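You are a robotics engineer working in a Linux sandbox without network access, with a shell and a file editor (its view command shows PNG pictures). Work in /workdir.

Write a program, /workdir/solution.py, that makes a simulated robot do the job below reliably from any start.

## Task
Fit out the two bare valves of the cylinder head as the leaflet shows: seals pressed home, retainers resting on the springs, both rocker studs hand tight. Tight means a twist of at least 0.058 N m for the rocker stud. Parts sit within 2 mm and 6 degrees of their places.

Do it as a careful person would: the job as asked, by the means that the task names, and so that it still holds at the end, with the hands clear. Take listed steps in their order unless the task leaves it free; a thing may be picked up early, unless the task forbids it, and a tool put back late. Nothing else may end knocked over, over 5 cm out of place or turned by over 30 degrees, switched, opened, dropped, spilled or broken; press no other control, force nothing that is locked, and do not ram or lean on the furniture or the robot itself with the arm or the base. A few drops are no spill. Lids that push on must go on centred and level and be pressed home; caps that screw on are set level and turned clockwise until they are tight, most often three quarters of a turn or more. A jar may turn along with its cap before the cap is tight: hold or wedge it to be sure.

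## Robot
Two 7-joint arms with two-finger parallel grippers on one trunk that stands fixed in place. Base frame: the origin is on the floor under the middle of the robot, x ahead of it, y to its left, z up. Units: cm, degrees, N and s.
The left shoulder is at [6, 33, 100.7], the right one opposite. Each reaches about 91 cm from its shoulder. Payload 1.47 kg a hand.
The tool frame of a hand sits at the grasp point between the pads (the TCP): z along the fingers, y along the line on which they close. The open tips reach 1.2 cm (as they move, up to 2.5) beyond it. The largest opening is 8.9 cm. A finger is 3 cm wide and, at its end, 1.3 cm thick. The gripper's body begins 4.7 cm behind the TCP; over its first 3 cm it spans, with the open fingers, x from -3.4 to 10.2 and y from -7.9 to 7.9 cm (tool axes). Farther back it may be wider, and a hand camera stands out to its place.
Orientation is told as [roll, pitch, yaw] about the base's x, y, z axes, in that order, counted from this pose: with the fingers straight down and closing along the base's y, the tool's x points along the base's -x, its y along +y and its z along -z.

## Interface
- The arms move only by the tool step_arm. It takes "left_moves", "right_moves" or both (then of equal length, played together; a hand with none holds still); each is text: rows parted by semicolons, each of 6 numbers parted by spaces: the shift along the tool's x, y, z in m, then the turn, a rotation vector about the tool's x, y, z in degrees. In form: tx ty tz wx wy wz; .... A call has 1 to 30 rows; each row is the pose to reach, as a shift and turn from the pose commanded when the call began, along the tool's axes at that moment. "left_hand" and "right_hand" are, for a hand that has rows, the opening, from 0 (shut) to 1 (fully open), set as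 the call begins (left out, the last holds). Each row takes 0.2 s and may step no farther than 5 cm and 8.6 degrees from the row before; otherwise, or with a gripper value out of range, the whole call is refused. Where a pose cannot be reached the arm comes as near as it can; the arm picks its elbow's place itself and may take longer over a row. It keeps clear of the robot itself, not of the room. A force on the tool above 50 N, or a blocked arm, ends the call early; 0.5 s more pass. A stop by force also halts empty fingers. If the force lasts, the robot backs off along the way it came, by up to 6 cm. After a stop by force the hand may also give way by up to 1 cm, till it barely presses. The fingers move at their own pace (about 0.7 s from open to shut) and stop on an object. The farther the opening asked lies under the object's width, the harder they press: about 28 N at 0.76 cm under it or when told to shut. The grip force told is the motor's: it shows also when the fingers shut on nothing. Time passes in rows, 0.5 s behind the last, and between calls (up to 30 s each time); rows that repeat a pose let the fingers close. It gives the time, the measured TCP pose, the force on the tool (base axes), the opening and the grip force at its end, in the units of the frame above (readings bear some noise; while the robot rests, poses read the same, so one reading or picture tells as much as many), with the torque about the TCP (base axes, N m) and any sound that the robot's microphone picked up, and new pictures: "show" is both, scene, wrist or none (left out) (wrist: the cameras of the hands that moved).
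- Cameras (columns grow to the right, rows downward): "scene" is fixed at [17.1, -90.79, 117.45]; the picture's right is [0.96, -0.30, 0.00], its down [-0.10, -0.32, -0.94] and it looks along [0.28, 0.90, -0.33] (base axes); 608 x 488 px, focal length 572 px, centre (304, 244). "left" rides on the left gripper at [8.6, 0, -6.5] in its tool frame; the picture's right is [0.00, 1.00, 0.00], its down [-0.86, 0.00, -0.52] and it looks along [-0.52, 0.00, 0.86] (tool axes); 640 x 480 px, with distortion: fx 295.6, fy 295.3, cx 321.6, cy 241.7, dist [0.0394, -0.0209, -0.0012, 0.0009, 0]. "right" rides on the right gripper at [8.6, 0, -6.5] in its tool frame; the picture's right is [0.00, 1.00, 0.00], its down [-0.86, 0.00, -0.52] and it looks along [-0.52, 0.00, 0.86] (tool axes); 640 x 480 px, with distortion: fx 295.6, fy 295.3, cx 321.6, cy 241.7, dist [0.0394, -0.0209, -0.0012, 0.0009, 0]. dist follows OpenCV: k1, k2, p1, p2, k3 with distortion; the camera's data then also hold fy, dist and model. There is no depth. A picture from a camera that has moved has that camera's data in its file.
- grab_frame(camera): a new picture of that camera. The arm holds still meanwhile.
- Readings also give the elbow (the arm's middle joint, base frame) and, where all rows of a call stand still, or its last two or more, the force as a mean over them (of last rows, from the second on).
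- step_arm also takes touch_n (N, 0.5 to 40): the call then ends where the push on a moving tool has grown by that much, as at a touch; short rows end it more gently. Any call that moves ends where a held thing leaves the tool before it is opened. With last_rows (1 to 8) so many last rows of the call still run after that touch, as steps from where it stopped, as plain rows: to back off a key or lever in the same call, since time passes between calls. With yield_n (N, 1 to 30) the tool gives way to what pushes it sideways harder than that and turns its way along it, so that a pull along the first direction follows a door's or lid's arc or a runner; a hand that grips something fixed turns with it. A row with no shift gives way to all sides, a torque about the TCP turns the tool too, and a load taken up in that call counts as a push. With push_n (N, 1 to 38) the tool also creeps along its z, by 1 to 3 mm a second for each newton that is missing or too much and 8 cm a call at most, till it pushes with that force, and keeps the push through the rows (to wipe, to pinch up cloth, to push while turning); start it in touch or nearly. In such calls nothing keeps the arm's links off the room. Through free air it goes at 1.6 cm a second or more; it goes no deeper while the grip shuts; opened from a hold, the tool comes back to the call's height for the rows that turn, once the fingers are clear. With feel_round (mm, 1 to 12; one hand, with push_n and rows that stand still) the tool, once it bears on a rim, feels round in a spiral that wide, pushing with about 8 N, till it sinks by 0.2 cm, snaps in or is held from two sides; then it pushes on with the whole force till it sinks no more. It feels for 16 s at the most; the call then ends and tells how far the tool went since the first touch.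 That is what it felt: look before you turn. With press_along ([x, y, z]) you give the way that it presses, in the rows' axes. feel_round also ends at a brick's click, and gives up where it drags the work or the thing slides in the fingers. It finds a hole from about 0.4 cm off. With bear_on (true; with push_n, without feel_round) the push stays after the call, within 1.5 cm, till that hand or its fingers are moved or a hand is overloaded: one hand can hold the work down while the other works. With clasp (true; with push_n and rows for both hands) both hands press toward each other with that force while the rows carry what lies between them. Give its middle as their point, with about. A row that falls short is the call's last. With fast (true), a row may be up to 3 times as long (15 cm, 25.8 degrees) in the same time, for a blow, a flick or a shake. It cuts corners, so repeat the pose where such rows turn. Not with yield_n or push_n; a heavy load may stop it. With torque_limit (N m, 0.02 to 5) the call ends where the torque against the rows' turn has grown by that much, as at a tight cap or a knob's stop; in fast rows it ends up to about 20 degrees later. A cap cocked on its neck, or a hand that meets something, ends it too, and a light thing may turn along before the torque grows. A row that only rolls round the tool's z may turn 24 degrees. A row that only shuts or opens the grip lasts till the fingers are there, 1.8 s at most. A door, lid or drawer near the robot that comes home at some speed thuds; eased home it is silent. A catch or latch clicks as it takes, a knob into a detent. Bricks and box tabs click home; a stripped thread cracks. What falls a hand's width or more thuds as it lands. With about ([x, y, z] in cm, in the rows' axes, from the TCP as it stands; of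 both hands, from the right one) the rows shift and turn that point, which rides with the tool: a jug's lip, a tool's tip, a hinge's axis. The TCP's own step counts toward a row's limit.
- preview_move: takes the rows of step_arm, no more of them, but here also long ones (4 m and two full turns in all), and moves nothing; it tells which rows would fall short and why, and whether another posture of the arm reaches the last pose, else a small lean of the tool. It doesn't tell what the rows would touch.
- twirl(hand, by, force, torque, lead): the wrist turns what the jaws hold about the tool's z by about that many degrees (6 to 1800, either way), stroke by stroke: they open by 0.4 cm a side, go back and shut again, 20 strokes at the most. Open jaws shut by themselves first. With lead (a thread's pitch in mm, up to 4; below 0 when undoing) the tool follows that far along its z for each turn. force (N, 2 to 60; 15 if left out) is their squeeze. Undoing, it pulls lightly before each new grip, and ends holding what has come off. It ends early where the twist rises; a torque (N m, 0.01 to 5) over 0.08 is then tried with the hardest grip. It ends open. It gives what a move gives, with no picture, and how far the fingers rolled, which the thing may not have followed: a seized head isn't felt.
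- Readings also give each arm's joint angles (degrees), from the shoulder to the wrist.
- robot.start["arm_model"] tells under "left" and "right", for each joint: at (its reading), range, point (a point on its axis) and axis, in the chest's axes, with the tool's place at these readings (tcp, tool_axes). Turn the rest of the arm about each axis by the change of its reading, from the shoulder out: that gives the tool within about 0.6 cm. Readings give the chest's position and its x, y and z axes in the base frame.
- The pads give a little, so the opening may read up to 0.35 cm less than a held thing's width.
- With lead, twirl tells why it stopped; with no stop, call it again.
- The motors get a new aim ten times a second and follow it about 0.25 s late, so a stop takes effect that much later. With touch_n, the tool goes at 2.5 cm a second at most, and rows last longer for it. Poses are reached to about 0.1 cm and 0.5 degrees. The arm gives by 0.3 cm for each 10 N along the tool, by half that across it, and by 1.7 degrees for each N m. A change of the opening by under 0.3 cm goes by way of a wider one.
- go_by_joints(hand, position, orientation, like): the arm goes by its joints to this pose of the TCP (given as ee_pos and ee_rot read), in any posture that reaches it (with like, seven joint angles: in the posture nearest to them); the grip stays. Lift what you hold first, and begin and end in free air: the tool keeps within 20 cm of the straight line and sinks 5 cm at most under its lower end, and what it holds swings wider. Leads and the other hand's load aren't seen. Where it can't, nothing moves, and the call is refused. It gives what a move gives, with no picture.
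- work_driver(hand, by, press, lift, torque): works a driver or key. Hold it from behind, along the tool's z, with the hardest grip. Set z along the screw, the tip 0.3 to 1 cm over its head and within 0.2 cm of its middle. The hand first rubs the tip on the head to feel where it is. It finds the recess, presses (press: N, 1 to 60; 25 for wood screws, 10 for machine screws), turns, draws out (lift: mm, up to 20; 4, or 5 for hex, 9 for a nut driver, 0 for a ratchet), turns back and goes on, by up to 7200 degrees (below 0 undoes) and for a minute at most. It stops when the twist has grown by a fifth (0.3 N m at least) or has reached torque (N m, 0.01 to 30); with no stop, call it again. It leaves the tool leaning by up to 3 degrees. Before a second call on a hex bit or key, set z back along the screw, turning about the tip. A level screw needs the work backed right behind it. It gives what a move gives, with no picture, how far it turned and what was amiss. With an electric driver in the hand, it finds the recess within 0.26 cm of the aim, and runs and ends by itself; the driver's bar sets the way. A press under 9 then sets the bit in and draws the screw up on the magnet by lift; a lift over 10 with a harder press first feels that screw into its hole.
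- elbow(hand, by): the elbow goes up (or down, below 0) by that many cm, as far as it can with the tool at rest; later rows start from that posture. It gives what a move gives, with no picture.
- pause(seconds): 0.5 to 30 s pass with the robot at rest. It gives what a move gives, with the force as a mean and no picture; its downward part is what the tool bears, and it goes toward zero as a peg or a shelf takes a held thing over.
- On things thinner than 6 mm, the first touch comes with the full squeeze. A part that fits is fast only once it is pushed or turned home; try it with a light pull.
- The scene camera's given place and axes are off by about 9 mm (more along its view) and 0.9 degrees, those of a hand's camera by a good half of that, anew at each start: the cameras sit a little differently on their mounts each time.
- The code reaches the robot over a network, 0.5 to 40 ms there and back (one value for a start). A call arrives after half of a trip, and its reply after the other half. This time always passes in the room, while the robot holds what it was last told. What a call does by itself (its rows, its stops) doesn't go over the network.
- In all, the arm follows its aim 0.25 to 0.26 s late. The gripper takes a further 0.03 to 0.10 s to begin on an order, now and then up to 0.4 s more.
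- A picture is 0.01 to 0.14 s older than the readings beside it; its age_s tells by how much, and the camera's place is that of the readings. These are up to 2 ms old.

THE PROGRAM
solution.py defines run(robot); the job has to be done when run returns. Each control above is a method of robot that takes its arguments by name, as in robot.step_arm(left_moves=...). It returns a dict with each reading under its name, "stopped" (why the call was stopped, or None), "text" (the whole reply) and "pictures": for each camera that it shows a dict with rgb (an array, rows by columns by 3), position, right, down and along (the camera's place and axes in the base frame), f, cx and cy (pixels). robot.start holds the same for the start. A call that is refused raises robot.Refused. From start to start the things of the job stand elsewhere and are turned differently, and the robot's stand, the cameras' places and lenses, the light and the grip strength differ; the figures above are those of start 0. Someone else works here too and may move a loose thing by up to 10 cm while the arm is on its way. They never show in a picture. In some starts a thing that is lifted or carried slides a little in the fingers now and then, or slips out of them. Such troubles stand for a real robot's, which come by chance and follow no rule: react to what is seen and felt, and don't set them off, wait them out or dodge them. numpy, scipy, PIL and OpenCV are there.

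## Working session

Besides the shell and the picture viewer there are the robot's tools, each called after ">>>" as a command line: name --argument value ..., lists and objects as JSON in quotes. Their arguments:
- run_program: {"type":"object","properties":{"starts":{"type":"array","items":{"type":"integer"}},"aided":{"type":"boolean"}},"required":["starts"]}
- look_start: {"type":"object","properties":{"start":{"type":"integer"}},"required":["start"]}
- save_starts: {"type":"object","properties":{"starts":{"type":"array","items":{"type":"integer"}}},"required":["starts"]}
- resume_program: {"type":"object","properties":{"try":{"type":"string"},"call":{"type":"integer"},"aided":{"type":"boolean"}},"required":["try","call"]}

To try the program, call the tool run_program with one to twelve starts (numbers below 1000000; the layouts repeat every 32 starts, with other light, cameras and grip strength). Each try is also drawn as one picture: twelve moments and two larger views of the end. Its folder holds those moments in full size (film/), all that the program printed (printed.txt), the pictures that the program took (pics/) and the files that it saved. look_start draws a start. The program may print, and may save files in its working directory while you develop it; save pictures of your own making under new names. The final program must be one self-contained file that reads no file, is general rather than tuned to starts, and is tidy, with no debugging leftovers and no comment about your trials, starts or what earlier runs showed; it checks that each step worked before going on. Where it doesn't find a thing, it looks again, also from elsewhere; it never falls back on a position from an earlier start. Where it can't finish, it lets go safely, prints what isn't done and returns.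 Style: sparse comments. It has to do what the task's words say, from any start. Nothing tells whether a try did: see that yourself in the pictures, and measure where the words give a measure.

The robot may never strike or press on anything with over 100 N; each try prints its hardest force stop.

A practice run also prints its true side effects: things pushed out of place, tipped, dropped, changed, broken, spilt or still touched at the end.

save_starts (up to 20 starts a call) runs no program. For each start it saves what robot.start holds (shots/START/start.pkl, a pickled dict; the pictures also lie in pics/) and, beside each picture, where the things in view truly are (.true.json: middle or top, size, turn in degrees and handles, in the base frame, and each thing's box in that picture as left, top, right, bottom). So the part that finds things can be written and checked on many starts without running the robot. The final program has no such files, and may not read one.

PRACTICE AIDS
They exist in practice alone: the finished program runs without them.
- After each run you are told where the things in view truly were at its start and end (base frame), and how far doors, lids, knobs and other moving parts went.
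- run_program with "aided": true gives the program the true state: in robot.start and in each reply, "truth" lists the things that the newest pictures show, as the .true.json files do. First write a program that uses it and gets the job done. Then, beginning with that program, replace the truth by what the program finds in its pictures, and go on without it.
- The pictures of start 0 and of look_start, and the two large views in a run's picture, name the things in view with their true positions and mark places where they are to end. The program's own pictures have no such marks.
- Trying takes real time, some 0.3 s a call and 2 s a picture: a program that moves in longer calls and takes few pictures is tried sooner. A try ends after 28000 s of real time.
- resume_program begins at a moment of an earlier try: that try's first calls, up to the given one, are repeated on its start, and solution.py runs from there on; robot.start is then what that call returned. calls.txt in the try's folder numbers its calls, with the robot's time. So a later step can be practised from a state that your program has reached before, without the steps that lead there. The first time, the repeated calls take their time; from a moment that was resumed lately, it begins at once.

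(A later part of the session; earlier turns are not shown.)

>>> run_program --starts '[394,395,396,397,398,399,400,401,402,403]'

```text
start 394: the program ran to its end; ended at 797 s after 430 calls; force stops 0; side effects: none; picture: runs/039_start394/film.png
truly, at the start (base frame, cm): brass spring seat middle [53.5, 7.2, 76.0], turned 90.0 degrees; black valve spring middle [46.9, -24.0, 75.5], turned -159.0 degrees; silver spring retainer middle [53.5, -18.9, 75.8], turned 90.0 degrees; brass spring seat middle [53.5, 2.6, 76.0], turned 90.0 degrees; black valve spring middle [44.4, -16.1, 75.5], turned 104.0 degrees; silver spring retainer middle [53.1, -25.4, 75.1], turned 92.0 degrees; red spring shim middle [53.5, 12.0, 75.7], turned 90.0 degrees; black guide plate middle [54.3, -37.2, 76.4], turned -90.0 degrees; blue stem seal middle [46.2, 14.9, 73.7], turned -176.0 degrees; rocker stud middle [48.6, -32.9, 75.9], turned -103.0 degrees; blue stem seal middle [57.7, -23.7, 73.7], turned 171.0 degrees; rocker stud middle [59.0, -16.8, 75.9], turned -18.0 degrees; white mailer right inner wall middle [57.5, 41.6, 73.1], turned to -0.0 degrees (shut 90.0, open 0.0)
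truly, at the end (base frame, cm): brass spring seat middle [70.5, -10.7, 84.6], turned 72.0 degrees; black valve spring middle [70.5, -6.1, 87.1], turned -158.0 degrees; silver spring retainer middle [70.6, -6.0, 89.5], turned 32.0 degrees; brass spring seat middle [70.6, -6.0, 84.7], turned 101.0 degrees; black valve spring middle [70.5, -10.7, 86.9], turned -75.0 degrees; silver spring retainer middle [70.6, -10.7, 89.4], turned 75.0 degrees; black guide plate middle [76.1, -8.4, 87.0], turned -90.0 degrees; blue stem seal middle [70.5, -10.8, 86.0], turned -176.0 degrees; rocker stud middle [75.1, -10.8, 88.2], turned -77.0 degrees; blue stem seal middle [70.5, -6.0, 86.0], turned 168.0 degrees; rocker stud middle [75.1, -6.0, 88.2], turned 63.0 degrees; white mailer left front ear middle [49.3, 70.3, 73.1], turned to -0.0 degrees (shut 90.0, open 0.0); white mailer front wall middle [49.2, 60.0, 73.1], turned to 0.0 degrees (shut 90.0, open 0.0); white mailer left outer wall middle [57.5, 71.5, 73.1], turned to -0.0 degrees (shut 90.0, open 0.0); white mailer right front ear middle [49.3, 49.8, 73.1], turned to -0.0 degrees (shut 90.0, open 0.0); white mailer middle [57.5, 60.0, 73.1], turned -90.0 degrees
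truly, parts that move: white mailer right inner wall turns from 90 (shut) to 0 (open) degrees: -0 at the start, -0 to -0 on the way, -0 at the end; white mailer left front ear turns from 90 (shut) to 0 (open) degrees: -0 at the start, -0 to -0 on the way, -0 at the end; white mailer front wall turns from 90 (shut) to 0 (open) degrees: 0 at the start, 0 to 0 on the way, 0 at the end; white mailer left outer wall turns from 90 (shut) to 0 (open) degrees: -0 at the start, -0 to -0 on the way, -0 at the end; white mailer right front ear turns from 90 (shut) to 0 (open) degrees: -0 at the start, -0 to -0 on the way, -0 at the end; white mailer right wall top turns from 90 (shut) to 0 (open) degrees: -0 at the start, -0 to -0 on the way, -0 at the end; white mailer right outer wall turns from 90 (shut) to 0 (open) degrees: -0 at the start, -0 to -0 on the way, -0 at the end
done: fit the shim
done: fit the guide plate
done: fit the left seat
done: fit the right seat
done: fit the left stud
done: fit the right stud
done: screw in the left stud
done: screw in the right stud
the left stud holds a twist of 0.21 N m
done: tighten the left stud
the right stud holds a twist of 0.14 N m
done: tighten the right stud
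done: fit the left seal
done: fit the right seal
done: fit the left spring
done: fit the right spring
done: fit the left retainer
done: fit the right retainer

start 395: the program ran to its end; ended at 865 s after 431 calls; force stops 0; side effects: none; picture: runs/039_start395/film.png
truly, at the start (base frame, cm): brass spring seat middle [38.5, 12.2, 76.0], turned 90.0 degrees; black valve spring middle [29.6, -15.6, 75.5], turned 123.0 degrees; silver spring retainer middle [38.5, -13.9, 75.8], turned 89.0 degrees; brass spring seat middle [38.5, 7.6, 76.0], turned 90.0 degrees; black valve spring middle [29.6, -32.5, 75.5], turned -6.0 degrees; silver spring retainer middle [38.5, -18.5, 75.8], turned 90.0 degrees; red spring shim middle [38.5, 17.0, 75.7], turned 90.0 degrees; black guide plate middle [39.6, -31.0, 76.4], turned -69.0 degrees; blue stem seal middle [30.9, 0.2, 73.7], turned 142.0 degrees; rocker stud middle [30.8, 1.7, 73.8], turned 104.0 degrees; blue stem seal middle [28.6, 16.3, 73.7], turned -151.0 degrees; rocker stud middle [42.3, -23.8, 75.9], turned 160.0 degrees; white mailer right inner wall middle [42.5, 46.6, 73.1], turned to -0.0 degrees (shut 90.0, open 0.0); green stem seal box middle [57.5, 42.5, 73.9], turned -95.0 degrees; white mailer right wall top middle [42.5, 50.0, 73.1], turned to -0.0 degrees (shut 90.0, open 0.0); white mailer right outer wall middle [42.5, 53.5, 73.1], turned to -0.0 degrees (shut 90.0, open 0.0)
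truly, at the end (base frame, cm): brass spring seat middle [55.5, -5.8, 84.6], turned -105.0 degrees; black valve spring middle [55.5, -1.1, 87.1], turned -147.0 degrees; silver spring retainer middle [55.3, -5.8, 89.4], turned 129.0 degrees; black valve spring middle [55.4, -5.8, 86.9], turned 75.0 degrees; silver spring retainer middle [55.5, -1.1, 89.5], turned 120.0 degrees; black guide plate middle [61.2, -3.4, 87.0], turned -90.0 degrees; blue stem seal middle [55.5, -5.8, 86.0], turned 147.0 degrees; rocker stud middle [60.1, -5.8, 88.2], turned 134.0 degrees; blue stem seal middle [55.5, -1.0, 86.0], turned 89.0 degrees; rocker stud middle [60.1, -1.0, 88.2], turned 111.0 degrees; black cover nut middle [52.5, -68.4, 82.7], turned -90.0 degrees; gold pump cover middle [52.5, -72.9, 81.4], turned -90.0 degrees; blue gear housing middle [52.5, -72.9, 79.2], turned -90.0 degrees; white mailer middle [42.5, 65.0, 73.1], turned -90.0 degrees; white mailer front wall middle [34.2, 65.0, 73.1], turned to 0.0 degrees (shut 90.0, open 0.0); yellow nut driver middle [59.5, -57.0, 80.4], turned -90.0 degrees
truly, parts that move: white mailer right inner wall turns from 90 (shut) to 0 (open) degrees: -0 at the start, -0 to -0 on the way, -0 at the end; white mailer right wall top turns from 90 (shut) to 0 (open) degrees: -0 at the start, -0 to -0 on the way, -0 at the end; white mailer right outer wall turns from 90 (shut) to 0 (open) degrees: -0 at the start, -0 to -0 on the way, -0 at the end; white mailer front wall turns from 90 (shut) to 0 (open) degrees: 0 at the start, 0 to 0 on the way, 0 at the end; white mailer left front ear turns from 90 (shut) to 0 (open) degrees: -0 at the start, -0 to -0 on the way, -0 at the end; white mailer left outer wall turns from 90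 (shut) to 0 (open) degrees: -0 at the start, -0 to -0 on the way, -0 at the end; white mailer right front ear turns from 90 (shut) to 0 (open) degrees: -0 at the start, -0 to -0 on the way, -0 at the end
done: fit the shim
done: fit the guide plate
done: fit the left seat
done: fit the right seat
done: fit the left stud
done: fit the right stud
done: screw in the left stud
done: screw in the right stud
the left stud holds a twist of 0.21 N m
done: tighten the left stud
the right stud holds a twist of 0.15 N m
done: tighten the right stud
done: fit the left seal
done: fit the right seal
done: fit the left spring
done: fit the right spring
done: fit the left retainer
done: fit the right retainer

start 396: the program ran to its end; ended at 1428 s after 594 calls; force stops 0; side effects: head retainer is still touched; picture: runs/039_start396/film.png
truly, at the start (base frame, cm): brass spring seat middle [38.5, 22.2, 76.0], turned 90.0 degrees; black valve spring middle [31.3, 26.5, 75.5], turned 57.0 degrees; silver spring retainer middle [38.5, -3.9, 75.8], turned 90.0 degrees; brass spring seat middle [38.5, 11.8, 75.5], turned 112.0 degrees; black valve spring middle [31.9, 7.2, 75.5], turned 49.0 degrees; silver spring retainer middle [37.9, -10.4, 75.1], turned 88.0 degrees; red spring shim middle [38.5, 27.0, 75.7], turned 90.0 degrees; black guide plate middle [39.3, -22.2, 76.4], turned -90.0 degrees; blue stem seal middle [46.1, 0.2, 73.7], turned 123.0 degrees; rocker stud middle [45.4, 2.0, 73.8], turned 89.0 degrees; blue stem seal middle [44.1, -17.2, 73.7], turned -87.0 degrees; rocker stud middle [39.3, -30.4, 75.9], turned 138.0 degrees; valve gear leaflet middle [82.6, 0.3, 98.3], turned -90.0 degrees
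truly, at the end (base frame, cm): brass spring seat middle [55.5, 8.9, 84.7], turned 135.0 degrees; black valve spring middle [55.6, 4.2, 86.9], turned -43.0 degrees; silver spring retainer middle [31.8, 4.8, 82.4], turned -119.0 degrees; brass spring seat middle [55.5, 4.2, 84.6], turned 106.0 degrees; black valve spring middle [55.6, 8.8, 87.1], turned 119.0 degrees; silver spring retainer middle [55.5, 8.9, 89.5], turned 108.0 degrees; black guide plate middle [61.3, 6.6, 87.0], turned -90.0 degrees; blue stem seal middle [55.5, 4.2, 86.0], turned -50.0 degrees; rocker stud middle [60.1, 4.2, 88.2], turned -77.0 degrees; blue stem seal middle [55.5, 9.0, 86.0], turned -4.0 degrees; rocker stud middle [60.1, 9.0, 88.2], turned 129.0 degrees; white mailer right front ear middle [34.3, 64.7, 73.1], turned to -0.0 degrees (shut 90.0, open 0.0); white mailer right outer wall middle [42.5, 63.5, 73.1], turned to -0.0 degrees (shut 90.0, open 0.0); white mailer right wall top middle [42.5, 60.0, 73.1], turned to -0.0 degrees (shut 90.0, open 0.0); white mailer front wall middle [34.2, 75.0, 73.1], turned to 0.0 degrees (shut 90.0, open 0.0); white mailer middle [42.5, 75.0, 73.1], turned -90.0 degrees
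truly, parts that move: white mailer right front ear turns from 90 (shut) to 0 (open) degrees: -0 at the start, -0 to -0 on the way, -0 at the end; white mailer right outer wall turns from 90 (shut) to 0 (open) degrees: -0 at the start, -0 to -0 on the way, -0 at the end; white mailer right wall top turns from 90 (shut) to 0 (open) degrees: -0 at the start, -0 to -0 on the way, -0 at the end; white mailer front wall turns from 90 (shut) to 0 (open) degrees: 0 at the start, 0 to 0 on the way, 0 at the end; white mailer right inner wall turns from 90 (shut) to 0 (open) degrees: -0 at the start, -0 to -0 on the way, -0 at the end
done: fit the shim
done: fit the guide plate
the seat slipped from the fingers
done: fit the left seat
done: fit the right seat
done: fit the left stud
the stud slipped from the fingers
the stud slipped from the fingers
done: fit the right stud
done: screw in the left stud
done: screw in the right stud
the left stud holds a twist of 0.26 N m
done: tighten the left stud
the right stud holds a twist of 0.15 N m
done: tighten the right stud
done: fit the left seal
done: fit the right seal
done: fit the left spring
done: fit the right spring
the retainer slipped from the fingers
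done: fit the left retainer
the right arm fell short
the right arm fell short
the right arm fell short
the right arm fell short
the right arm fell short
the right arm fell short
the right arm fell short
the right arm fell short
the right arm fell short
the right arm fell short
the right arm fell short
the right arm fell short
the right arm fell short
the right arm fell short
the right arm fell short
the right arm fell short
the right arm fell short
the right arm fell short
the right arm fell short
not done: fit the right retainer

start 397: the program ran to its end; ended at 975 s after 461 calls; force stops 0; side effects: none; picture: runs/039_start397/film.png
truly, at the start (base frame, cm): brass spring seat middle [48.5, 12.2, 76.0], turned 90.0 degrees; black valve spring middle [41.6, -2.3, 75.5], turned -120.0 degrees; silver spring retainer middle [48.5, -13.9, 75.8], turned 90.0 degrees; brass spring seat middle [48.5, 7.6, 76.0], turned 90.0 degrees; black valve spring middle [41.9, 3.2, 75.5], turned 68.0 degrees; silver spring retainer middle [48.5, -18.5, 75.8], turned 90.0 degrees; red spring shim middle [48.5, 17.0, 75.7], turned 90.0 degrees; black guide plate middle [49.3, -32.4, 76.4], turned -80.0 degrees; blue stem seal middle [47.0, -6.9, 75.3], turned -179.0 degrees; rocker stud middle [40.6, -17.0, 75.9], turned 44.0 degrees; blue stem seal middle [53.5, -4.2, 73.7], turned -174.0 degrees; rocker stud middle [55.3, -8.3, 73.8], turned 103.0 degrees
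truly, at the end (base frame, cm): brass spring seat middle [65.5, -5.7, 84.6], turned 119.0 degrees; black valve spring middle [65.5, -1.1, 87.1], turned 140.0 degrees; silver spring retainer middle [65.5, -5.7, 89.4], turned 169.0 degrees; black valve spring middle [65.5, -5.7, 86.9], turned 59.0 degrees; silver spring retainer middle [65.5, -1.1, 89.5], turned -71.0 degrees; black guide plate middle [71.2, -3.4, 87.0], turned -90.0 degrees; blue stem seal middle [65.5, -5.8, 86.0], turned -118.0 degrees; rocker stud middle [70.1, -1.0, 88.2], turned 34.0 degrees; blue stem seal middle [65.5, -1.0, 86.0], turned 156.0 degrees; rocker stud middle [70.1, -5.8, 88.2], turned -178.0 degrees; white mailer front wall middle [44.2, 65.0, 73.1], turned to 0.0 degrees (shut 90.0, open 0.0); white mailer left front ear middle [44.3, 75.3, 73.1], turned to -0.0 degrees (shut 90.0, open 0.0); white mailer right front ear middle [44.3, 54.7, 73.1], turned to -0.0 degrees (shut 90.0, open 0.0); white mailer middle [52.5, 65.0, 73.1], turned -90.0 degrees; white mailer left outer wall middle [52.5, 76.5, 73.1], turned to -0.0 degrees (shut 90.0, open 0.0); white mailer left wall top middle [52.5, 80.0, 73.1], turned to -0.0 degrees (shut 90.0, open 0.0)
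truly, parts that move: white mailer front wall turns from 90 (shut) to 0 (open) degrees: 0 at the start, 0 to 0 on the way, 0 at the end; white mailer left front ear turns from 90 (shut) to 0 (open) degrees: -0 at the start, -0 to -0 on the way, -0 at the end; white mailer right front ear turns from 90 (shut) to 0 (open) degrees: -0 at the start, -0 to -0 on the way, -0 at the end; white mailer right inner wall turns from 90 (shut) to 0 (open) degrees: -0 at the start, -0 to -0 on the way, -0 at the end; white mailer right wall top turns from 90 (shut) to 0 (open) degrees: -0 at the start, -0 to -0 on the way, -0 at the end; white mailer right outer wall turns from 90 (shut) to 0 (open) degrees: -0 at the start, -0 to -0 on the way, -0 at the end; white mailer left outer wall turns from 90 (shut) to 0 (open) degrees: -0 at the start, -0 to -0 on the way, -0 at the end; white mailer left wall top turns from 90 (shut) to 0 (open) degrees: -0 at the start, -0 to -0 on the way, -0 at the end
done: fit the shim
done: fit the guide plate
done: fit the left seat
done: fit the right seat
done: fit the left stud
a retainer is not where it was
done: fit the right stud
done: screw in the left stud
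done: screw in the right stud
the left stud holds a twist of 0.29 N m
done: tighten the left stud
the right stud holds a twist of 0.19 N m
done: tighten the right stud
done: fit the left seal
done: fit the right seal
done: fit the left spring
done: fit the right spring
done: fit the left retainer
done: fit the right retainer

start 398: the program ran to its end; ended at 907 s after 451 calls; force stops 0; side effects: none; picture: runs/039_start398/film.png
truly, at the start (base frame, cm): brass spring seat middle [53.5, 12.2, 76.0], turned 90.0 degrees; black valve spring middle [46.6, -5.8, 74.5], turned -90.0 degrees; silver spring retainer middle [53.5, -13.9, 75.8], turned 90.0 degrees; brass spring seat middle [53.5, 7.6, 76.0], turned 90.0 degrees; black valve spring middle [47.5, -17.9, 75.5], turned -166.0 degrees; silver spring retainer middle [53.5, -18.5, 75.8], turned 90.0 degrees; red spring shim middle [53.5, 17.0, 75.7], turned 90.0 degrees; black guide plate middle [54.3, -32.2, 76.4], turned -90.0 degrees; blue stem seal middle [45.8, -24.2, 73.7], turned -96.0 degrees; rocker stud middle [47.4, -37.9, 75.9], turned 137.0 degrees; blue stem seal middle [59.4, -0.7, 73.7], turned -139.0 degrees; rocker stud middle [58.0, -15.8, 75.9], turned 174.0 degrees
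truly, at the end (base frame, cm): brass spring seat middle [70.5, -5.8, 84.6], turned 132.0 degrees; black valve spring middle [70.6, -5.8, 86.9], turned -164.0 degrees; silver spring retainer middle [70.6, -5.8, 89.4], turned 61.0 degrees; brass spring seat middle [70.6, -1.0, 84.7], turned 178.0 degrees; black valve spring middle [70.6, -1.0, 87.1], turned 173.0 degrees; silver spring retainer middle [70.6, -1.1, 89.5], turned 121.0 degrees; black guide plate middle [76.2, -3.4, 87.0], turned -90.0 degrees; blue stem seal middle [70.5, -1.0, 86.0], turned -144.0 degrees; rocker stud middle [75.1, -1.0, 88.2], turned -164.0 degrees; blue stem seal middle [70.5, -5.8, 86.0], turned -118.0 degrees; rocker stud middle [75.1, -5.8, 88.2], turned -93.0 degrees; white mailer front wall middle [49.2, 65.0, 73.1], turned to 0.0 degrees (shut 90.0, open 0.0); white mailer left front ear middle [49.3, 75.3, 73.1], turned to -0.0 degrees (shut 90.0, open 0.0); white mailer right front ear middle [49.3, 54.7, 73.1], turned to -0.0 degrees (shut 90.0, open 0.0); white mailer middle [57.5, 65.0, 73.1], turned -90.0 degrees; white mailer left outer wall middle [57.5, 76.5, 73.1], turned to -0.0 degrees (shut 90.0, open 0.0)
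truly, parts that move: white mailer front wall turns from 90 (shut) to 0 (open) degrees: 0 at the start, 0 to 0 on the way, 0 at the end; white mailer left front ear turns from 90 (shut) to 0 (open) degrees: -0 at the start, -0 to -0 on the way, -0 at the end; white mailer right front ear turns from 90 (shut) to 0 (open) degrees: -0 at the start, -0 to -0 on the way, -0 at the end; white mailer right inner wall turns from 90 (shut) to 0 (open) degrees: -0 at the start, -0 to -0 on the way, -0 at the end; white mailer right wall top turns from 90 (shut) to 0 (open) degrees: -0 at the start, -0 to -0 on the way, -0 at the end; white mailer right outer wall turns from 90 (shut) to 0 (open) degrees: -0 at the start, -0 to -0 on the way, -0 at the end; white mailer left outer wall turns from 90 (shut) to 0 (open) degrees: -0 at the start, -0 to -0 on the way, -0 at the end
done: fit the shim
done: fit the guide plate
done: fit the left seat
done: fit the right seat
done: fit the left stud
done: fit the right stud
done: screw in the left stud
done: screw in the right stud
the left stud holds a twist of 0.24 N m
done: tighten the left stud
the right stud holds a twist of 0.15 N m
done: tighten the right stud
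done: fit the left seal
done: fit the right seal
done: fit the left spring
done: fit the right spring
done: fit the left retainer
done: fit the right retainer

start 399: the program ran to its end; ended at 1054 s after 496 calls; force stops 0; side effects: none; picture: runs/039_start399/film.png
truly, at the start (base frame, cm): brass spring seat middle [38.5, 12.2, 76.0], turned 90.0 degrees; black valve spring middle [29.5, -23.0, 75.5], turned -78.0 degrees; silver spring retainer middle [38.7, -11.9, 75.1], turned 90.0 degrees; brass spring seat middle [39.3, 4.0, 75.3], turned 91.0 degrees; black valve spring middle [43.2, -24.5, 75.5], turned 68.0 degrees; silver spring retainer middle [38.5, -18.5, 75.8], turned 90.0 degrees; red spring shim middle [38.5, 17.0, 75.7], turned 90.0 degrees; black guide plate middle [39.3, -32.2, 76.4], turned -90.0 degrees; blue stem seal middle [29.7, 10.9, 73.7], turned 124.0 degrees; rocker stud middle [31.5, -14.9, 75.9], turned 140.0 degrees; blue stem seal middle [47.7, -1.5, 74.1], turned -66.0 degrees; rocker stud middle [43.7, -12.3, 75.9], turned -117.0 degrees; valve gear leaflet middle [83.1, -8.5, 98.3], turned -90.0 degrees
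truly, at the end (base frame, cm): brass spring seat middle [55.5, -5.7, 84.6], turned 180.0 degrees; black valve spring middle [55.5, -5.7, 86.9], turned 35.0 degrees; silver spring retainer middle [55.6, -5.7, 89.4], turned 100.0 degrees; brass spring seat middle [55.5, -1.1, 84.7], turned -3.0 degrees; black valve spring middle [55.5, -1.1, 87.1], turned -141.0 degrees; silver spring retainer middle [55.5, -1.0, 89.5], turned 170.0 degrees; red spring shim middle [55.5, -1.1, 84.3], turned 109.0 degrees; black guide plate middle [61.2, -3.4, 87.0], turned -90.0 degrees; blue stem seal middle [55.5, -1.0, 86.0], turned 83.0 degrees; rocker stud middle [60.1, -1.0, 88.2], turned -159.0 degrees; blue stem seal middle [55.5, -5.8, 86.0], turned -74.0 degrees; rocker stud middle [60.1, -5.8, 88.2], turned -106.0 degrees; black cover nut middle [52.5, -68.4, 82.7], turned -90.0 degrees; black cover nut middle [50.7, -77.3, 82.7], turned -90.0 degrees; gold pump cover middle [52.5, -73.0, 81.4], turned -90.0 degrees; black cover nut middle [54.2, -77.3, 82.7], turned -90.0 degrees
truly, parts that move: white mailer front wall turns from 90 (shut) to 0 (open) degrees: 0 at the start, 0 to 0 on the way, 0 at the end; white mailer right front ear turns from 90 (shut) to 0 (open) degrees: -0 at the start, -0 to -0 on the way, -0 at the end; white mailer back wall turns from 90 (shut) to 0 (open) degrees: -0 at the start, -0 to -0 on the way, -0 at the end; white mailer left outer wall turns from 90 (shut) to 0 (open) degrees: -0 at the start, -0 to -0 on the way, -0 at the end; white mailer left wall top turns from 90 (shut) to 0 (open) degrees: -0 at the start, -0 to -0 on the way, -0 at the end; white mailer left front ear turns from 90 (shut) to 0 (open) degrees: -0 at the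 start, -0 to -0 on the way, -0 at the end; white mailer right inner wall turns from 90 (shut) to 0 (open) degrees: -0 at the start, -0 to -0 on the way, -0 at the end; white mailer right wall top turns from 90 (shut) to 0 (open) degrees: -0 at the start, -0 to -0 on the way, -0 at the end
done: fit the shim
done: fit the guide plate
done: fit the left seat
done: fit the right seat
done: fit the left stud
done: fit the right stud
done: screw in the left stud
done: screw in the right stud
the left stud holds a twist of 0.16 N m
done: tighten the left stud
the right stud holds a twist of 0.17 N m
done: tighten the right stud
done: fit the left seal
done: fit the right seal
done: fit the left spring
the fingers missed the spring
done: fit the right spring
done: fit the left retainer
done: fit the right retainer

start 400: the program ran to its end; ended at 870 s after 445 calls; force stops 0; side effects: none; picture: runs/039_start400/film.png
truly, at the start (base frame, cm): brass spring seat middle [53.7, 0.7, 75.3], turned 83.0 degrees; black valve spring middle [60.6, -35.7, 75.5], turned -49.0 degrees; silver spring retainer middle [53.3, -12.2, 75.4], turned 85.0 degrees; brass spring seat middle [53.5, 7.6, 76.0], turned 90.0 degrees; black valve spring middle [59.2, -21.5, 75.5], turned 93.0 degrees; silver spring retainer middle [53.5, -18.5, 75.8], turned 90.0 degrees; red spring shim middle [53.5, 17.0, 75.7], turned 90.0 degrees; black guide plate middle [54.3, -32.2, 76.4], turned -90.0 degrees; blue stem seal middle [62.5, 17.6, 73.7], turned 86.0 degrees; rocker stud middle [54.4, -40.4, 75.9], turned 107.0 degrees; blue stem seal middle [47.2, 15.1, 73.7], turned -40.0 degrees; rocker stud middle [47.7, 8.4, 75.9], turned -100.0 degrees
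truly, at the end (base frame, cm): brass spring seat middle [70.5, -5.8, 84.6], turned 46.0 degrees; black valve spring middle [70.5, -1.0, 87.1], turned -67.0 degrees; silver spring retainer middle [70.5, -1.0, 89.5], turned 36.0 degrees; brass spring seat middle [70.6, -1.0, 84.7], turned 143.0 degrees; black valve spring middle [70.5, -5.7, 86.9], turned 143.0 degrees; silver spring retainer middle [70.4, -5.7, 89.4], turned 68.0 degrees; red spring shim middle [70.6, -1.0, 84.3], turned 125.0 degrees; black guide plate middle [76.2, -3.4, 87.0], turned -89.0 degrees; blue stem seal middle [70.5, -1.0, 86.0], turned 125.0 degrees; rocker stud middle [75.1, -5.8, 88.2], turned 141.0 degrees; blue stem seal middle [70.5, -5.8, 86.0], turned -31.0 degrees; rocker stud middle [75.1, -1.0, 88.2], turned -109.0 degrees; gold pump cover middle [67.5, -73.0, 81.4], turned -90.0 degrees; blue gear housing middle [67.5, -73.0, 79.2], turned -90.0 degrees; white mailer right back ear middle [65.7, 54.7, 73.1], turned to 0.0 degrees (shut 90.0, open 0.0); yellow nut driver middle [74.5, -57.0, 80.4], turned -90.0 degrees
truly, parts that move: white mailer front wall turns from 90 (shut) to 0 (open) degrees: 0 at the start, 0 to 0 on the way, 0 at the end; white mailer right front ear turns from 90 (shut) to 0 (open) degrees: -0 at the start, -0 to -0 on the way, -0 at the end; white mailer right outer wall turns from 90 (shut) to 0 (open) degrees: -0 at the start, -0 to -0 on the way, -0 at the end; white mailer right inner wall turns from 90 (shut) to 0 (open) degrees: -0 at the start, -0 to -0 on the way, -0 at the end; white mailer right wall top turns from 90 (shut) to 0 (open) degrees: -0 at the start, -0 to -0 on the way, -0 at the end; white mailer back wall turns from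 90 (shut) to 0 (open) degrees: -0 at the start, -0 to -0 on the way, -0 at the end; white mailer right back ear turns from 90 (shut) to 0 (open) degrees: 0 at the start, 0 to 0 on the way, 0 at the end
done: fit the shim
done: fit the guide plate
done: fit the left seat
done: fit the right seat
done: fit the left stud
done: fit the right stud
done: screw in the left stud
done: screw in the right stud
the left stud holds a twist of 0.15 N m
done: tighten the left stud
the right stud holds a twist of 0.20 N m
done: tighten the right stud
done: fit the left seal
done: fit the right seal
done: fit the left spring
done: fit the right spring
done: fit the left retainer
done: fit the right retainer

start 401: the program ran to its end; ended at 1208 s after 521 calls; force stops 0; side effects: none; picture: runs/039_start401/film.png
truly, at the start (base frame, cm): brass spring seat middle [38.5, 12.2, 76.0], turned 90.0 degrees; black valve spring middle [31.3, -22.5, 75.5], turned -89.0 degrees; silver spring retainer middle [38.3, -11.8, 75.1], turned 95.0 degrees; brass spring seat middle [38.5, 7.6, 76.0], turned 90.0 degrees; black valve spring middle [31.2, -0.1, 75.5], turned 19.0 degrees; silver spring retainer middle [38.9, -22.4, 75.1], turned 89.0 degrees; red spring shim middle [38.5, 17.0, 75.7], turned 90.0 degrees; black guide plate middle [39.3, -32.2, 76.4], turned -90.0 degrees; blue stem seal middle [36.9, 26.5, 73.7], turned -71.0 degrees; rocker stud middle [45.2, -3.4, 73.8], turned -81.0 degrees; blue stem seal middle [41.6, 23.6, 73.7], turned -130.0 degrees; rocker stud middle [45.1, -18.9, 75.9], turned -117.0 degrees
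truly, at the end (base frame, cm): black valve spring middle [55.5, -5.8, 86.9], turned -29.0 degrees; silver spring retainer middle [55.5, -1.1, 89.5], turned 95.0 degrees; brass spring seat middle [55.6, -1.0, 84.7], turned 120.0 degrees; black valve spring middle [55.5, -1.1, 87.1], turned -73.0 degrees; silver spring retainer middle [55.5, -5.7, 89.4], turned 15.0 degrees; black guide plate middle [61.2, -3.4, 87.0], turned -90.0 degrees; blue stem seal middle [55.5, -1.0, 86.0], turned -26.0 degrees; rocker stud middle [60.1, -5.8, 88.2], turned -170.0 degrees; blue stem seal middle [55.5, -5.8, 86.0], turned -7.0 degrees; rocker stud middle [60.1, -1.0, 88.2], turned -115.0 degrees; gold pump cover middle [52.5, -72.9, 81.4], turned -90.0 degrees; blue gear housing middle [52.5, -72.9, 79.2], turned -90.0 degrees; white mailer front wall middle [34.2, 65.0, 73.1], turned to 0.0 degrees (shut 90.0, open 0.0); white mailer middle [42.5, 65.0, 73.1], turned -90.0 degrees; white mailer left front ear middle [34.3, 75.3, 73.1], turned to -0.0 degrees (shut 90.0, open 0.0); white mailer left outer wall middle [42.5, 76.5, 73.1], turned to -0.0 degrees (shut 90.0, open 0.0)
truly, parts that move: white mailer front wall turns from 90 (shut) to 0 (open) degrees: 0 at the start, 0 to 0 on the way, 0 at the end; white mailer left front ear turns from 90 (shut) to 0 (open) degrees: -0 at the start, -0 to -0 on the way, -0 at the end; white mailer left outer wall turns from 90 (shut) to 0 (open) degrees: -0 at the start, -0 to -0 on the way, -0 at the end; white mailer right inner wall turns from 90 (shut) to 0 (open) degrees: -0 at the start, -0 to -0 on the way, -0 at the end; white mailer right wall top turns from 90 (shut) to 0 (open) degrees: -0 at the start, -0 to -0 on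 the way, -0 at the end; white mailer right front ear turns from 90 (shut) to 0 (open) degrees: -0 at the start, -0 to -0 on the way, -0 at the end; white mailer right outer wall turns from 90 (shut) to 0 (open) degrees: -0 at the start, -0 to -0 on the way, -0 at the end
done: fit the shim
done: fit the guide plate
done: fit the left seat
done: fit the right seat
done: fit the left stud
done: fit the right stud
done: screw in the left stud
done: screw in the right stud
the left stud holds a twist of 0.20 N m
done: tighten the left stud
the right stud holds a twist of 0.10 N m
done: tighten the right stud
the fingers missed the seal
done: fit the left seal
done: fit the right seal
the spring slipped from the fingers
done: fit the left spring
done: fit the right spring
done: fit the left retainer
the right retainer does not go in
done: fit the right retainer

start 402: the program ran to its end; ended at 906 s after 461 calls; force stops 0; side effects: none; picture: runs/039_start402/film.png
truly, at the start (base frame, cm): brass spring seat middle [53.5, 17.2, 76.0], turned 90.0 degrees; black valve spring middle [46.1, -18.0, 75.5], turned 65.0 degrees; silver spring retainer middle [53.0, -6.9, 75.1], turned 90.0 degrees; brass spring seat middle [54.4, 6.4, 75.3], turned 87.0 degrees; black valve spring middle [45.6, -1.5, 75.5], turned -121.0 degrees; silver spring retainer middle [54.3, -17.5, 75.1], turned 121.0 degrees; red spring shim middle [53.5, 22.0, 75.7], turned 90.0 degrees; black guide plate middle [54.3, -27.2, 76.4], turned -90.0 degrees; blue stem seal middle [57.6, 0.9, 73.7], turned -90.0 degrees; rocker stud middle [60.4, -36.0, 75.9], turned -75.0 degrees; blue stem seal middle [57.4, 18.3, 73.7], turned 2.0 degrees; rocker stud middle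 [48.5, 15.8, 75.9], turned -158.0 degrees
truly, at the end (base frame, cm): brass spring seat middle [70.5, -0.8, 84.6], turned 82.0 degrees; black valve spring middle [70.5, -0.9, 86.9], turned 56.0 degrees; silver spring retainer middle [70.5, -0.9, 89.4], turned 116.0 degrees; brass spring seat middle [70.5, 4.0, 84.7], turned 85.0 degrees; black valve spring middle [70.6, 4.0, 87.1], turned 180.0 degrees; silver spring retainer middle [70.6, 4.0, 89.5], turned 138.0 degrees; black guide plate middle [76.1, 1.7, 87.0], turned -90.0 degrees; rocker stud middle [75.1, -0.8, 88.2], turned -47.0 degrees; rocker stud middle [75.1, 4.0, 88.2], turned -146.0 degrees
truly, parts that move: white mailer front wall turns from 90 (shut) to 0 (open) degrees: 0 at the start, 0 to 0 on the way, 0 at the end; white mailer right front ear turns from 90 (shut) to 0 (open) degrees: -0 at the start, -0 to -0 on the way, -0 at the end; white mailer right outer wall turns from 90 (shut) to 0 (open) degrees: -0 at the start, -0 to -0 on the way, -0 at the end; white mailer right inner wall turns from 90 (shut) to 0 (open) degrees: -0 at the start, -0 to -0 on the way, -0 at the end; white mailer right wall top turns from 90 (shut) to 0 (open) degrees: -0 at the start, -0 to -0 on the way, -0 at the end; white mailer back wall turns from 90 (shut) to 0 (open) degrees: -0 at the start, -0 to -0 on the way, -0 at the end; white mailer right back ear turns from 90 (shut) to 0 (open) degrees: 0 at the start, 0 to 0 on the way, 0 at the end
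done: fit the shim
done: fit the guide plate
done: fit the left seat
done: fit the right seat
done: fit the left stud
done: fit the right stud
done: screw in the left stud
done: screw in the right stud
the left stud holds a twist of 0.14 N m
done: tighten the left stud
the right stud holds a twist of 0.15 N m
done: tighten the right stud
done: fit the left seal
done: fit the right seal
done: fit the left spring
done: fit the right spring
done: fit the left retainer
done: fit the right retainer

start 403: the program ran to its end; ended at 80 s after 25 calls; force stops 0; side effects: none; picture: runs/039_start403/film.png
truly, at the start (base frame, cm): brass spring seat middle [53.5, 12.2, 76.0], turned 90.0 degrees; black valve spring middle [59.5, 18.3, 75.5], turned -99.0 degrees; silver spring retainer middle [53.5, -13.9, 75.8], turned 90.0 degrees; brass spring seat middle [53.5, 7.6, 76.0], turned 90.0 degrees; black valve spring middle [45.5, -23.5, 75.5], turned -61.0 degrees; silver spring retainer middle [53.5, -23.7, 75.1], turned 88.0 degrees; red spring shim middle [53.5, 17.0, 75.7], turned 90.0 degrees; black guide plate middle [54.4, -32.8, 76.4], turned -90.0 degrees; blue stem seal middle [44.9, -0.4, 73.7], turned 5.0 degrees; rocker stud middle [46.1, -4.0, 73.8], turned 88.0 degrees; blue stem seal middle [49.3, -15.4, 73.7], turned 147.0 degrees; rocker stud middle [57.9, 0.2, 75.9], turned 107.0 degrees
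truly, at the end (base frame, cm): brass spring seat middle [53.5, 12.2, 76.0], turned 90.0 degrees; black valve spring middle [59.5, 18.3, 75.5], turned -99.0 degrees; silver spring retainer middle [53.5, -13.9, 75.8], turned 90.0 degrees; brass spring seat middle [53.5, 7.6, 76.0], turned 90.0 degrees; black valve spring middle [45.5, -23.5, 75.5], turned -61.0 degrees; silver spring retainer middle [53.5, -23.7, 75.1], turned 88.0 degrees; red spring shim middle [53.5, 17.0, 75.7], turned 90.0 degrees; black guide plate middle [54.4, -32.8, 76.4], turned -90.0 degrees; blue stem seal middle [44.9, -0.4, 73.7], turned 5.0 degrees; rocker stud middle [46.1, -4.0, 73.8], turned 88.0 degrees; blue stem seal middle [49.3, -15.4, 73.7], turned 147.0 degrees; rocker stud middle [57.9, 0.2, 75.9], turned 107.0 degrees; white mailer front wall middle [49.2, 65.0, 73.1], turned to 0.0 degrees (shut 90.0, open 0.0); white mailer left front ear middle [49.3, 75.3, 73.1], turned to -0.0 degrees (shut 90.0, open 0.0); white mailer right front ear middle [49.3, 54.8, 73.1], turned to -0.0 degrees (shut 90.0, open 0.0); black cover nut middle [65.8, -77.3, 82.7], turned -90.0 degrees
truly, parts that move: white mailer front wall turns from 90 (shut) to 0 (open) degrees: 0 at the start, 0 to 0 on the way, 0 at the end; white mailer left front ear turns from 90 (shut) to 0 (open) degrees: -0 at the start, -0 to -0 on the way, -0 at the end; white mailer right front ear turns from 90 (shut) to 0 (open) degrees: -0 at the start, -0 to -0 on the way, -0 at the end; white mailer right inner wall turns from 90 (shut) to 0 (open) degrees: -0 at the start, -0 to -0 on the way, -0 at the end; white mailer right wall top turns from 90 (shut) to 0 (open) degrees: -0 at the start, -0 to -0 on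 the way, -0 at the end; white mailer right outer wall turns from 90 (shut) to 0 (open) degrees: -0 at the start, -0 to -0 on the way, -0 at the end
the left arm fell short
not done: fit the shim, fit the guide plate, fit the left seat, fit the right seat, fit the left stud, fit the right stud, screw in the left stud, screw in the right stud, tighten the left stud, tighten the right stud, fit the left seal, fit the right seal, fit the left spring, fit the right spring, fit the left retainer, fit the right retainer
```

```bash
cd /workdir && cp solution.py bak/solution_039.py && cut -c1-420 runs/039_start403/calls.txt | tail -30; ls runs/039_start403 runs/039_start403/pics
```

```text
1 7.7 s step_arm
2 8.9 s elbow
3 12.1 s step_arm
4 13.8 s step_arm
5 16.0 s step_arm
6 19.9 s step_arm
7 21.4 s elbow
8 23.3 s step_arm
9 25.1 s step_arm
10 27.5 s step_arm
11 28.3 s elbow
12 29.1 s elbow
13 33.7 s step_arm
14 35.5 s step_arm
15 37.7 s step_arm
16 41.5 s step_arm
17 42.8 s elbow
18 45.0 s step_arm
19 46.9 s step_arm
20 68.9 s elbow
21 71.8 s step_arm
22 72.9 s step_arm
23 78.0 s step_arm
24 78.8 s step_arm
25 79.7 s elbow
runs/039_start403:
calls.txt
film
film.png
pics
printed.txt
solution.py

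runs/039_start403/pics:
000_left.json
000_left.png
000_right.json
000_right.png
000_scene.json
000_scene.png
004_right.json
004_right.png
005_right.json
005_right.png
007_right.json
007_right.png
008_right.json
008_right.png
011_right.json
011_right.png
012_right.json
012_right.png
017_left.json
017_left.png
019_left.json
019_left.png
020_left.json
020_left.png
021_left.json
021_left.png
024_left.json
024_left.png
025_left.json
025_left.png
```

View /workdir/runs/039_start403/film.png

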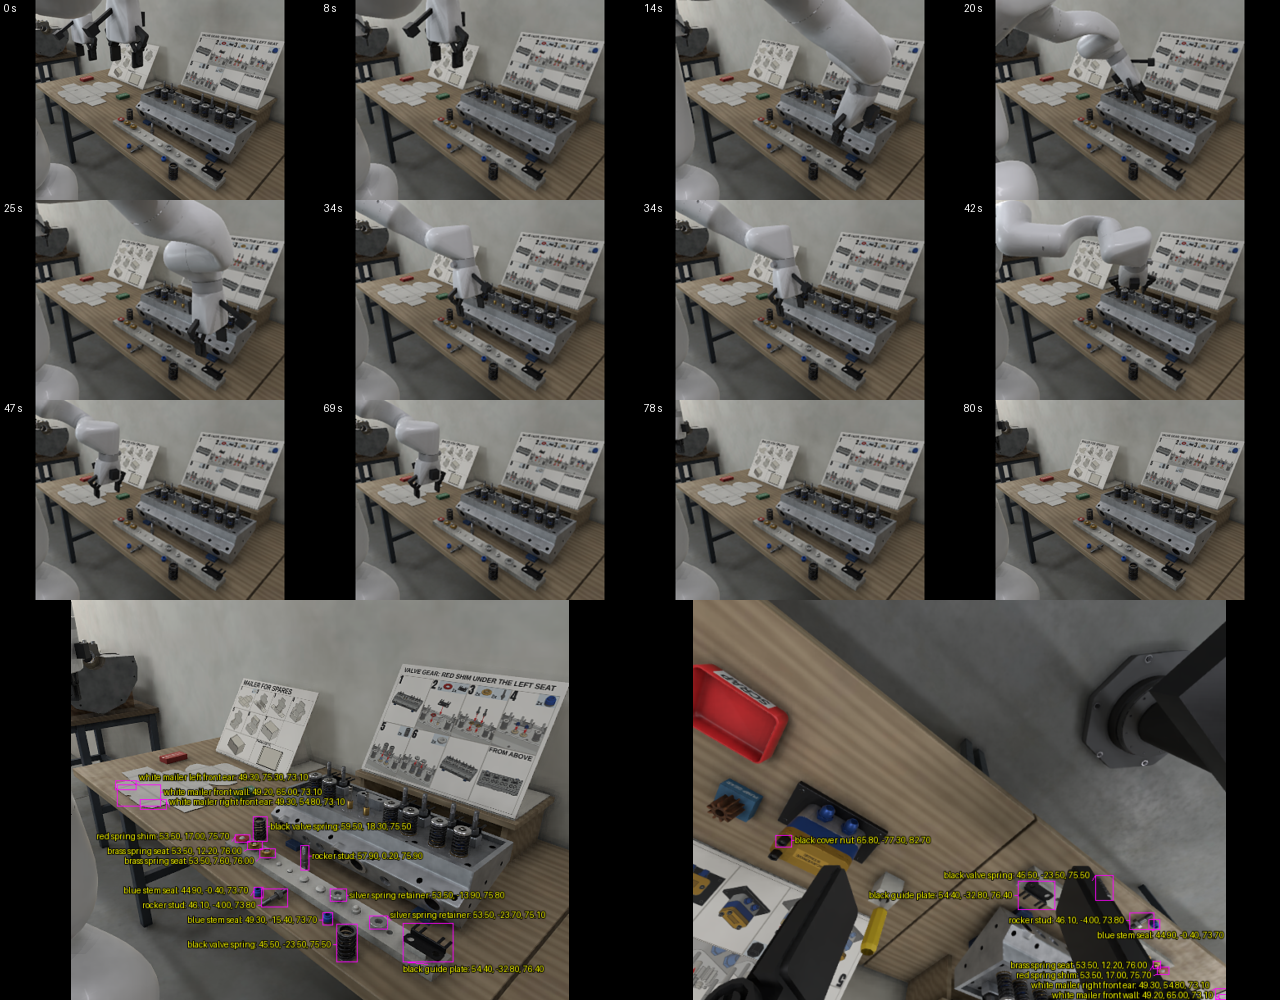

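```bash
cd /workdir && wc -l src/* && cat src/b_*.py | head -420
```

```text
    86 src/a_base.py
   177 src/b_view.py
   220 src/c_shape.py
   311 src/d_see.py
   220 src/e_arm.py
   268 src/f_plan.py
   623 src/g_job.py
  1905 total
# ---------------------------------------------------------------- cameras

def dark_spots(rgb):
    """Centres and radii, in pixels, of the dark ellipses on an even ground."""
    grey = cv2.cvtColor(rgb, cv2.COLOR_RGB2GRAY).astype(np.float32)
    ground = cv2.morphologyEx(cv2.GaussianBlur(grey, (0, 0), 1), cv2.MORPH_CLOSE, np.ones((41, 41)))
    dark = (grey + 3 < 0.5 * (ground + 3)).astype(np.uint8)
    spots = []
    for outline in cv2.findContours(dark, cv2.RETR_LIST, cv2.CHAIN_APPROX_NONE)[0]:
        area = cv2.contourArea(outline)
        if not 8 <= len(outline) <= 160 or area < 6:
            continue
        (x, y), (w, h), slant = cv2.fitEllipse(outline)
        if not 0.88 < area / (np.pi * w * h / 4 + 1e-9) < 1.1 or min(w, h) < 0.3 * max(w, h):
            continue
        r, x0, y0 = int(max(w, h) / 2 + 5), round(x), round(y)
        if not (r <= x0 < grey.shape[1] - r and r <= y0 < grey.shape[0] - r):
            continue
        rows, cols = np.mgrid[y0 - r:y0 + r + 1, x0 - r:x0 + r + 1]
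        patch = grey[rows, cols]
        q = (cols - x + 1j * (rows - y)) * np.exp(-1j * np.radians(slant))
        core, edge, rim = ((q.real / (w / 2 + k)) ** 2 + (q.imag / (h / 2 + k)) ** 2 < 1
                           for k in (-0.2 * min(w, h), 2.2, 4))
        if not core.any():
            continue
        ring = patch[rim & ~edge]
        low, high = np.median(patch[core]), np.median(ring)
        if low >= 0.55 * high or np.percentile(ring, 5) < 0.6 * high:
            continue
        weight = np.clip((0.8 * high + 0.2 * low - patch) / (0.6 * (high - low)), 0, 1) * edge
        spots.append((np.average(cols, weights=weight), np.average(rows, weights=weight), max(w, h) / 2 + 0.5))
    return np.array(spots).reshape(-1, 3)


class View:
    """A hand camera's picture, with the places of the camera and of the tool."""

    def __init__(self, reply, side, reading):
        picture = reply["pictures"][side]
        self.side, self.rgb, self.gap = side, np.asarray(picture["rgb"]), reply[side + "_finger_gap"]
        self.focal = np.array([picture["f"], picture.get("fy", picture["f"])])
        self.centre = np.array([picture["cx"], picture["cy"]])
        self.dist = np.array(picture.get("dist", np.zeros(5)), float)
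        self.eye = np.array(picture["position"], float)
        self.axes = np.array([picture["right"], picture["down"], picture["along"]], float).T
        self.reading = self.tool = reading
        self.spots = dark_spots(self.rgb)

    def project(self, points):
        q = (points - self.eye) @ self.axes
        depth = np.maximum(q[..., 2], 0.1)
        x, y = q[..., 0] / depth, q[..., 1] / depth
        r = np.minimum(x * x + y * y, 2.2)
        k1, k2, p1, p2, _ = self.dist
        k = 1 + k1 * r + k2 * r * r
        return np.stack([x * k + 2 * p1 * x * y + p2 * (r + 2 * x * x),
                         y * k + p1 * (r + 2 * y * y) + 2 * p2 * x * y], -1) * self.focal + self.centre

    def rays(self, pixels):
        flat = ((np.reshape(pixels, (-1, 1, 2)) - self.centre) / self.focal).astype(float)
        flat = cv2.undistortPoints(flat, np.eye(3), self.dist)[:, 0]
        return unit(np.c_[flat, np.ones(len(flat))] @ self.axes.T)

    def on_level(self, pixels, height):
        rays = self.rays(pixels)
        return self.eye + rays * ((height - self.eye[2]) / np.minimum(rays[:, 2], -1e-3))[:, None]

    def spot_size(self, points, radius):
        return radius * self.focal[0] / np.maximum((points - self.eye) @ self.axes[:, 2], 0.1)


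def find_head(view):
    """Lets the dark spots vote for the head's place: (votes, x, y, z, yaw) in the base frame."""
    best = (0,)
    if len(view.spots) < 6:
        return best
    for height in np.arange(78.0, 91.0, 2.0):
        seen, holes = [], []
        for hole in HOLES:
            points = view.on_level(view.spots[:, :2], height + hole[2])
            fits = np.abs(np.log(view.spots[:, 2] / view.spot_size(points, hole[3]))) < 0.5
            seen += list(points[fits, :2])
            holes += [hole[:2]] * fits.sum()
        for yaw in np.radians(np.arange(-21, 22, 1.5)) if seen else ():
            origins = np.array(seen) - np.array(holes) @ turn(Z * yaw)[:2, :2].T
            weights = np.exp(-norm(origins[:, None] - origins) ** 2 / 0.9)
            votes = weights.sum(1)
            k = votes.argmax()
            if votes[k] > best[0]:
                best = (votes[k], *(weights[k] @ origins / votes[k]), height, yaw)
    return best


class Calibration:
    """Kalman filter for the head's place and for how each camera sits on its hand."""

    JITTER = np.array([0.045] * 3 + [0.001] * 3)

    def __init__(self, head, views):
        self.state = np.r_[head, np.zeros(12)]
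        self.spread = np.diag(np.square([1.5, 1.5, 2.5, 0.04] + ([0.5] * 3 + [0.01] * 3) * 2))
        self.mounts = {v.side: ((v.eye - v.reading[0]) @ v.reading[1], v.reading[1].T @ v.axes) for v in views}

    def to_head(self, position, axes=np.eye(3), state=None):
        state = self.state if state is None else state
        back = turn(-Z * state[3])
        return back @ (position - state[:3]), back @ axes

    def mount(self, side, state=None):
        error = (self.state if state is None else state)[4 + 6 * SIDES.index(side):][:6]
        position, axes = self.mounts[side]
        return position + error[:3], axes @ turn(error[3:])

    def felt_height(self, height):
        gain = self.spread[2] / (self.spread[2, 2] + 0.04 ** 2)
        self.state, self.spread = self.state + gain * (height - self.state[2]), self.spread - np.outer(gain, self.spread[2])

    def pose(self, view, state):
        position, axes = self.to_head(*view.reading, state)
        position, axes = position + state[16:19], turn(state[19:]) @ axes
        offset, lens = self.mount(view.side, state)
        view.tool, view.eye, view.axes = (position, axes), position + axes @ offset, axes @ lens

    def place(self, view, learn=True):
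        """Sets the view's pose by the holes that it shows, and tells how many they are."""
        def predict(state):
            self.pose(view, state)
            return view.project(HOLES[:, :3])

        prior = np.r_[self.state, np.zeros(6)]
        spread = np.diag(np.r_[np.zeros(16), self.JITTER ** 2])
        spread[:16, :16] = self.spread
        state, pairs = prior, []
        for _ in range(4 if len(view.spots) else 0):
            slopes = np.stack([predict(state + d) - predict(state - d) for d in np.eye(22) * 1e-4], -1) / 2e-4
            misses = view.spots[:, :2] - predict(state)[:, None] - (slopes @ (prior - state))[:, None]
            sizes = view.spots[:, 2] / view.spot_size(HOLES[:, :3], HOLES[:, 3])[:, None]
            pairs, change, after = self.associate(misses, np.abs(np.log(sizes)) < 0.4, slopes, spread)
            state = prior + change
        if len(pairs) < (3 if np.trace(self.spread) > 0.5 else 2):
            state = prior
        elif learn and len(pairs) > 3:
            self.state, self.spread = state[:16], after[:16, :16]
        self.pose(view, state)
        view.holes = len(pairs)  #DEV
        return len(pairs)

    @staticmethod
    def associate(misses, allowed, slopes, spread):
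        """The largest set of hole and spot pairs that agree, grown from each likely first pair."""
        def distances(change, spread):
            inverse = np.linalg.inv(slopes @ spread @ slopes.transpose(0, 2, 1) + 0.06 * np.eye(2))
            rest = misses - (slopes @ change)[:, None]
            return np.where(allowed, np.einsum("hsi,hij,hsj->hs", rest, inverse, rest), np.inf), rest, inverse

        best = ([], np.zeros(22), spread)
        first = distances(best[1], spread)[0]
        for seed in np.argsort(first, axis=None)[:12]:
            pairs, change, now = [], np.zeros(22), spread
            hole, spot = np.unravel_index(seed, first.shape)
            if (hole, spot) in best[0]:
                continue
            while True:
                far, rest, inverse = distances(change, now)
                if pairs:
                    far[[h for h, _ in pairs]] = np.inf
                    hole, spot = np.unravel_index(far.argmin(), far.shape)
                if far[hole, spot] > 14:
                    break
                gain = now @ slopes[hole].T @ inverse[hole]
                change, now = change + gain @ rest[hole, spot], now - gain @ slopes[hole] @ now
                pairs.append((hole, spot))
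            if len(pairs) > len(best[0]):
                best = (pairs, change, (now + now.T) / 2)
        return best
```

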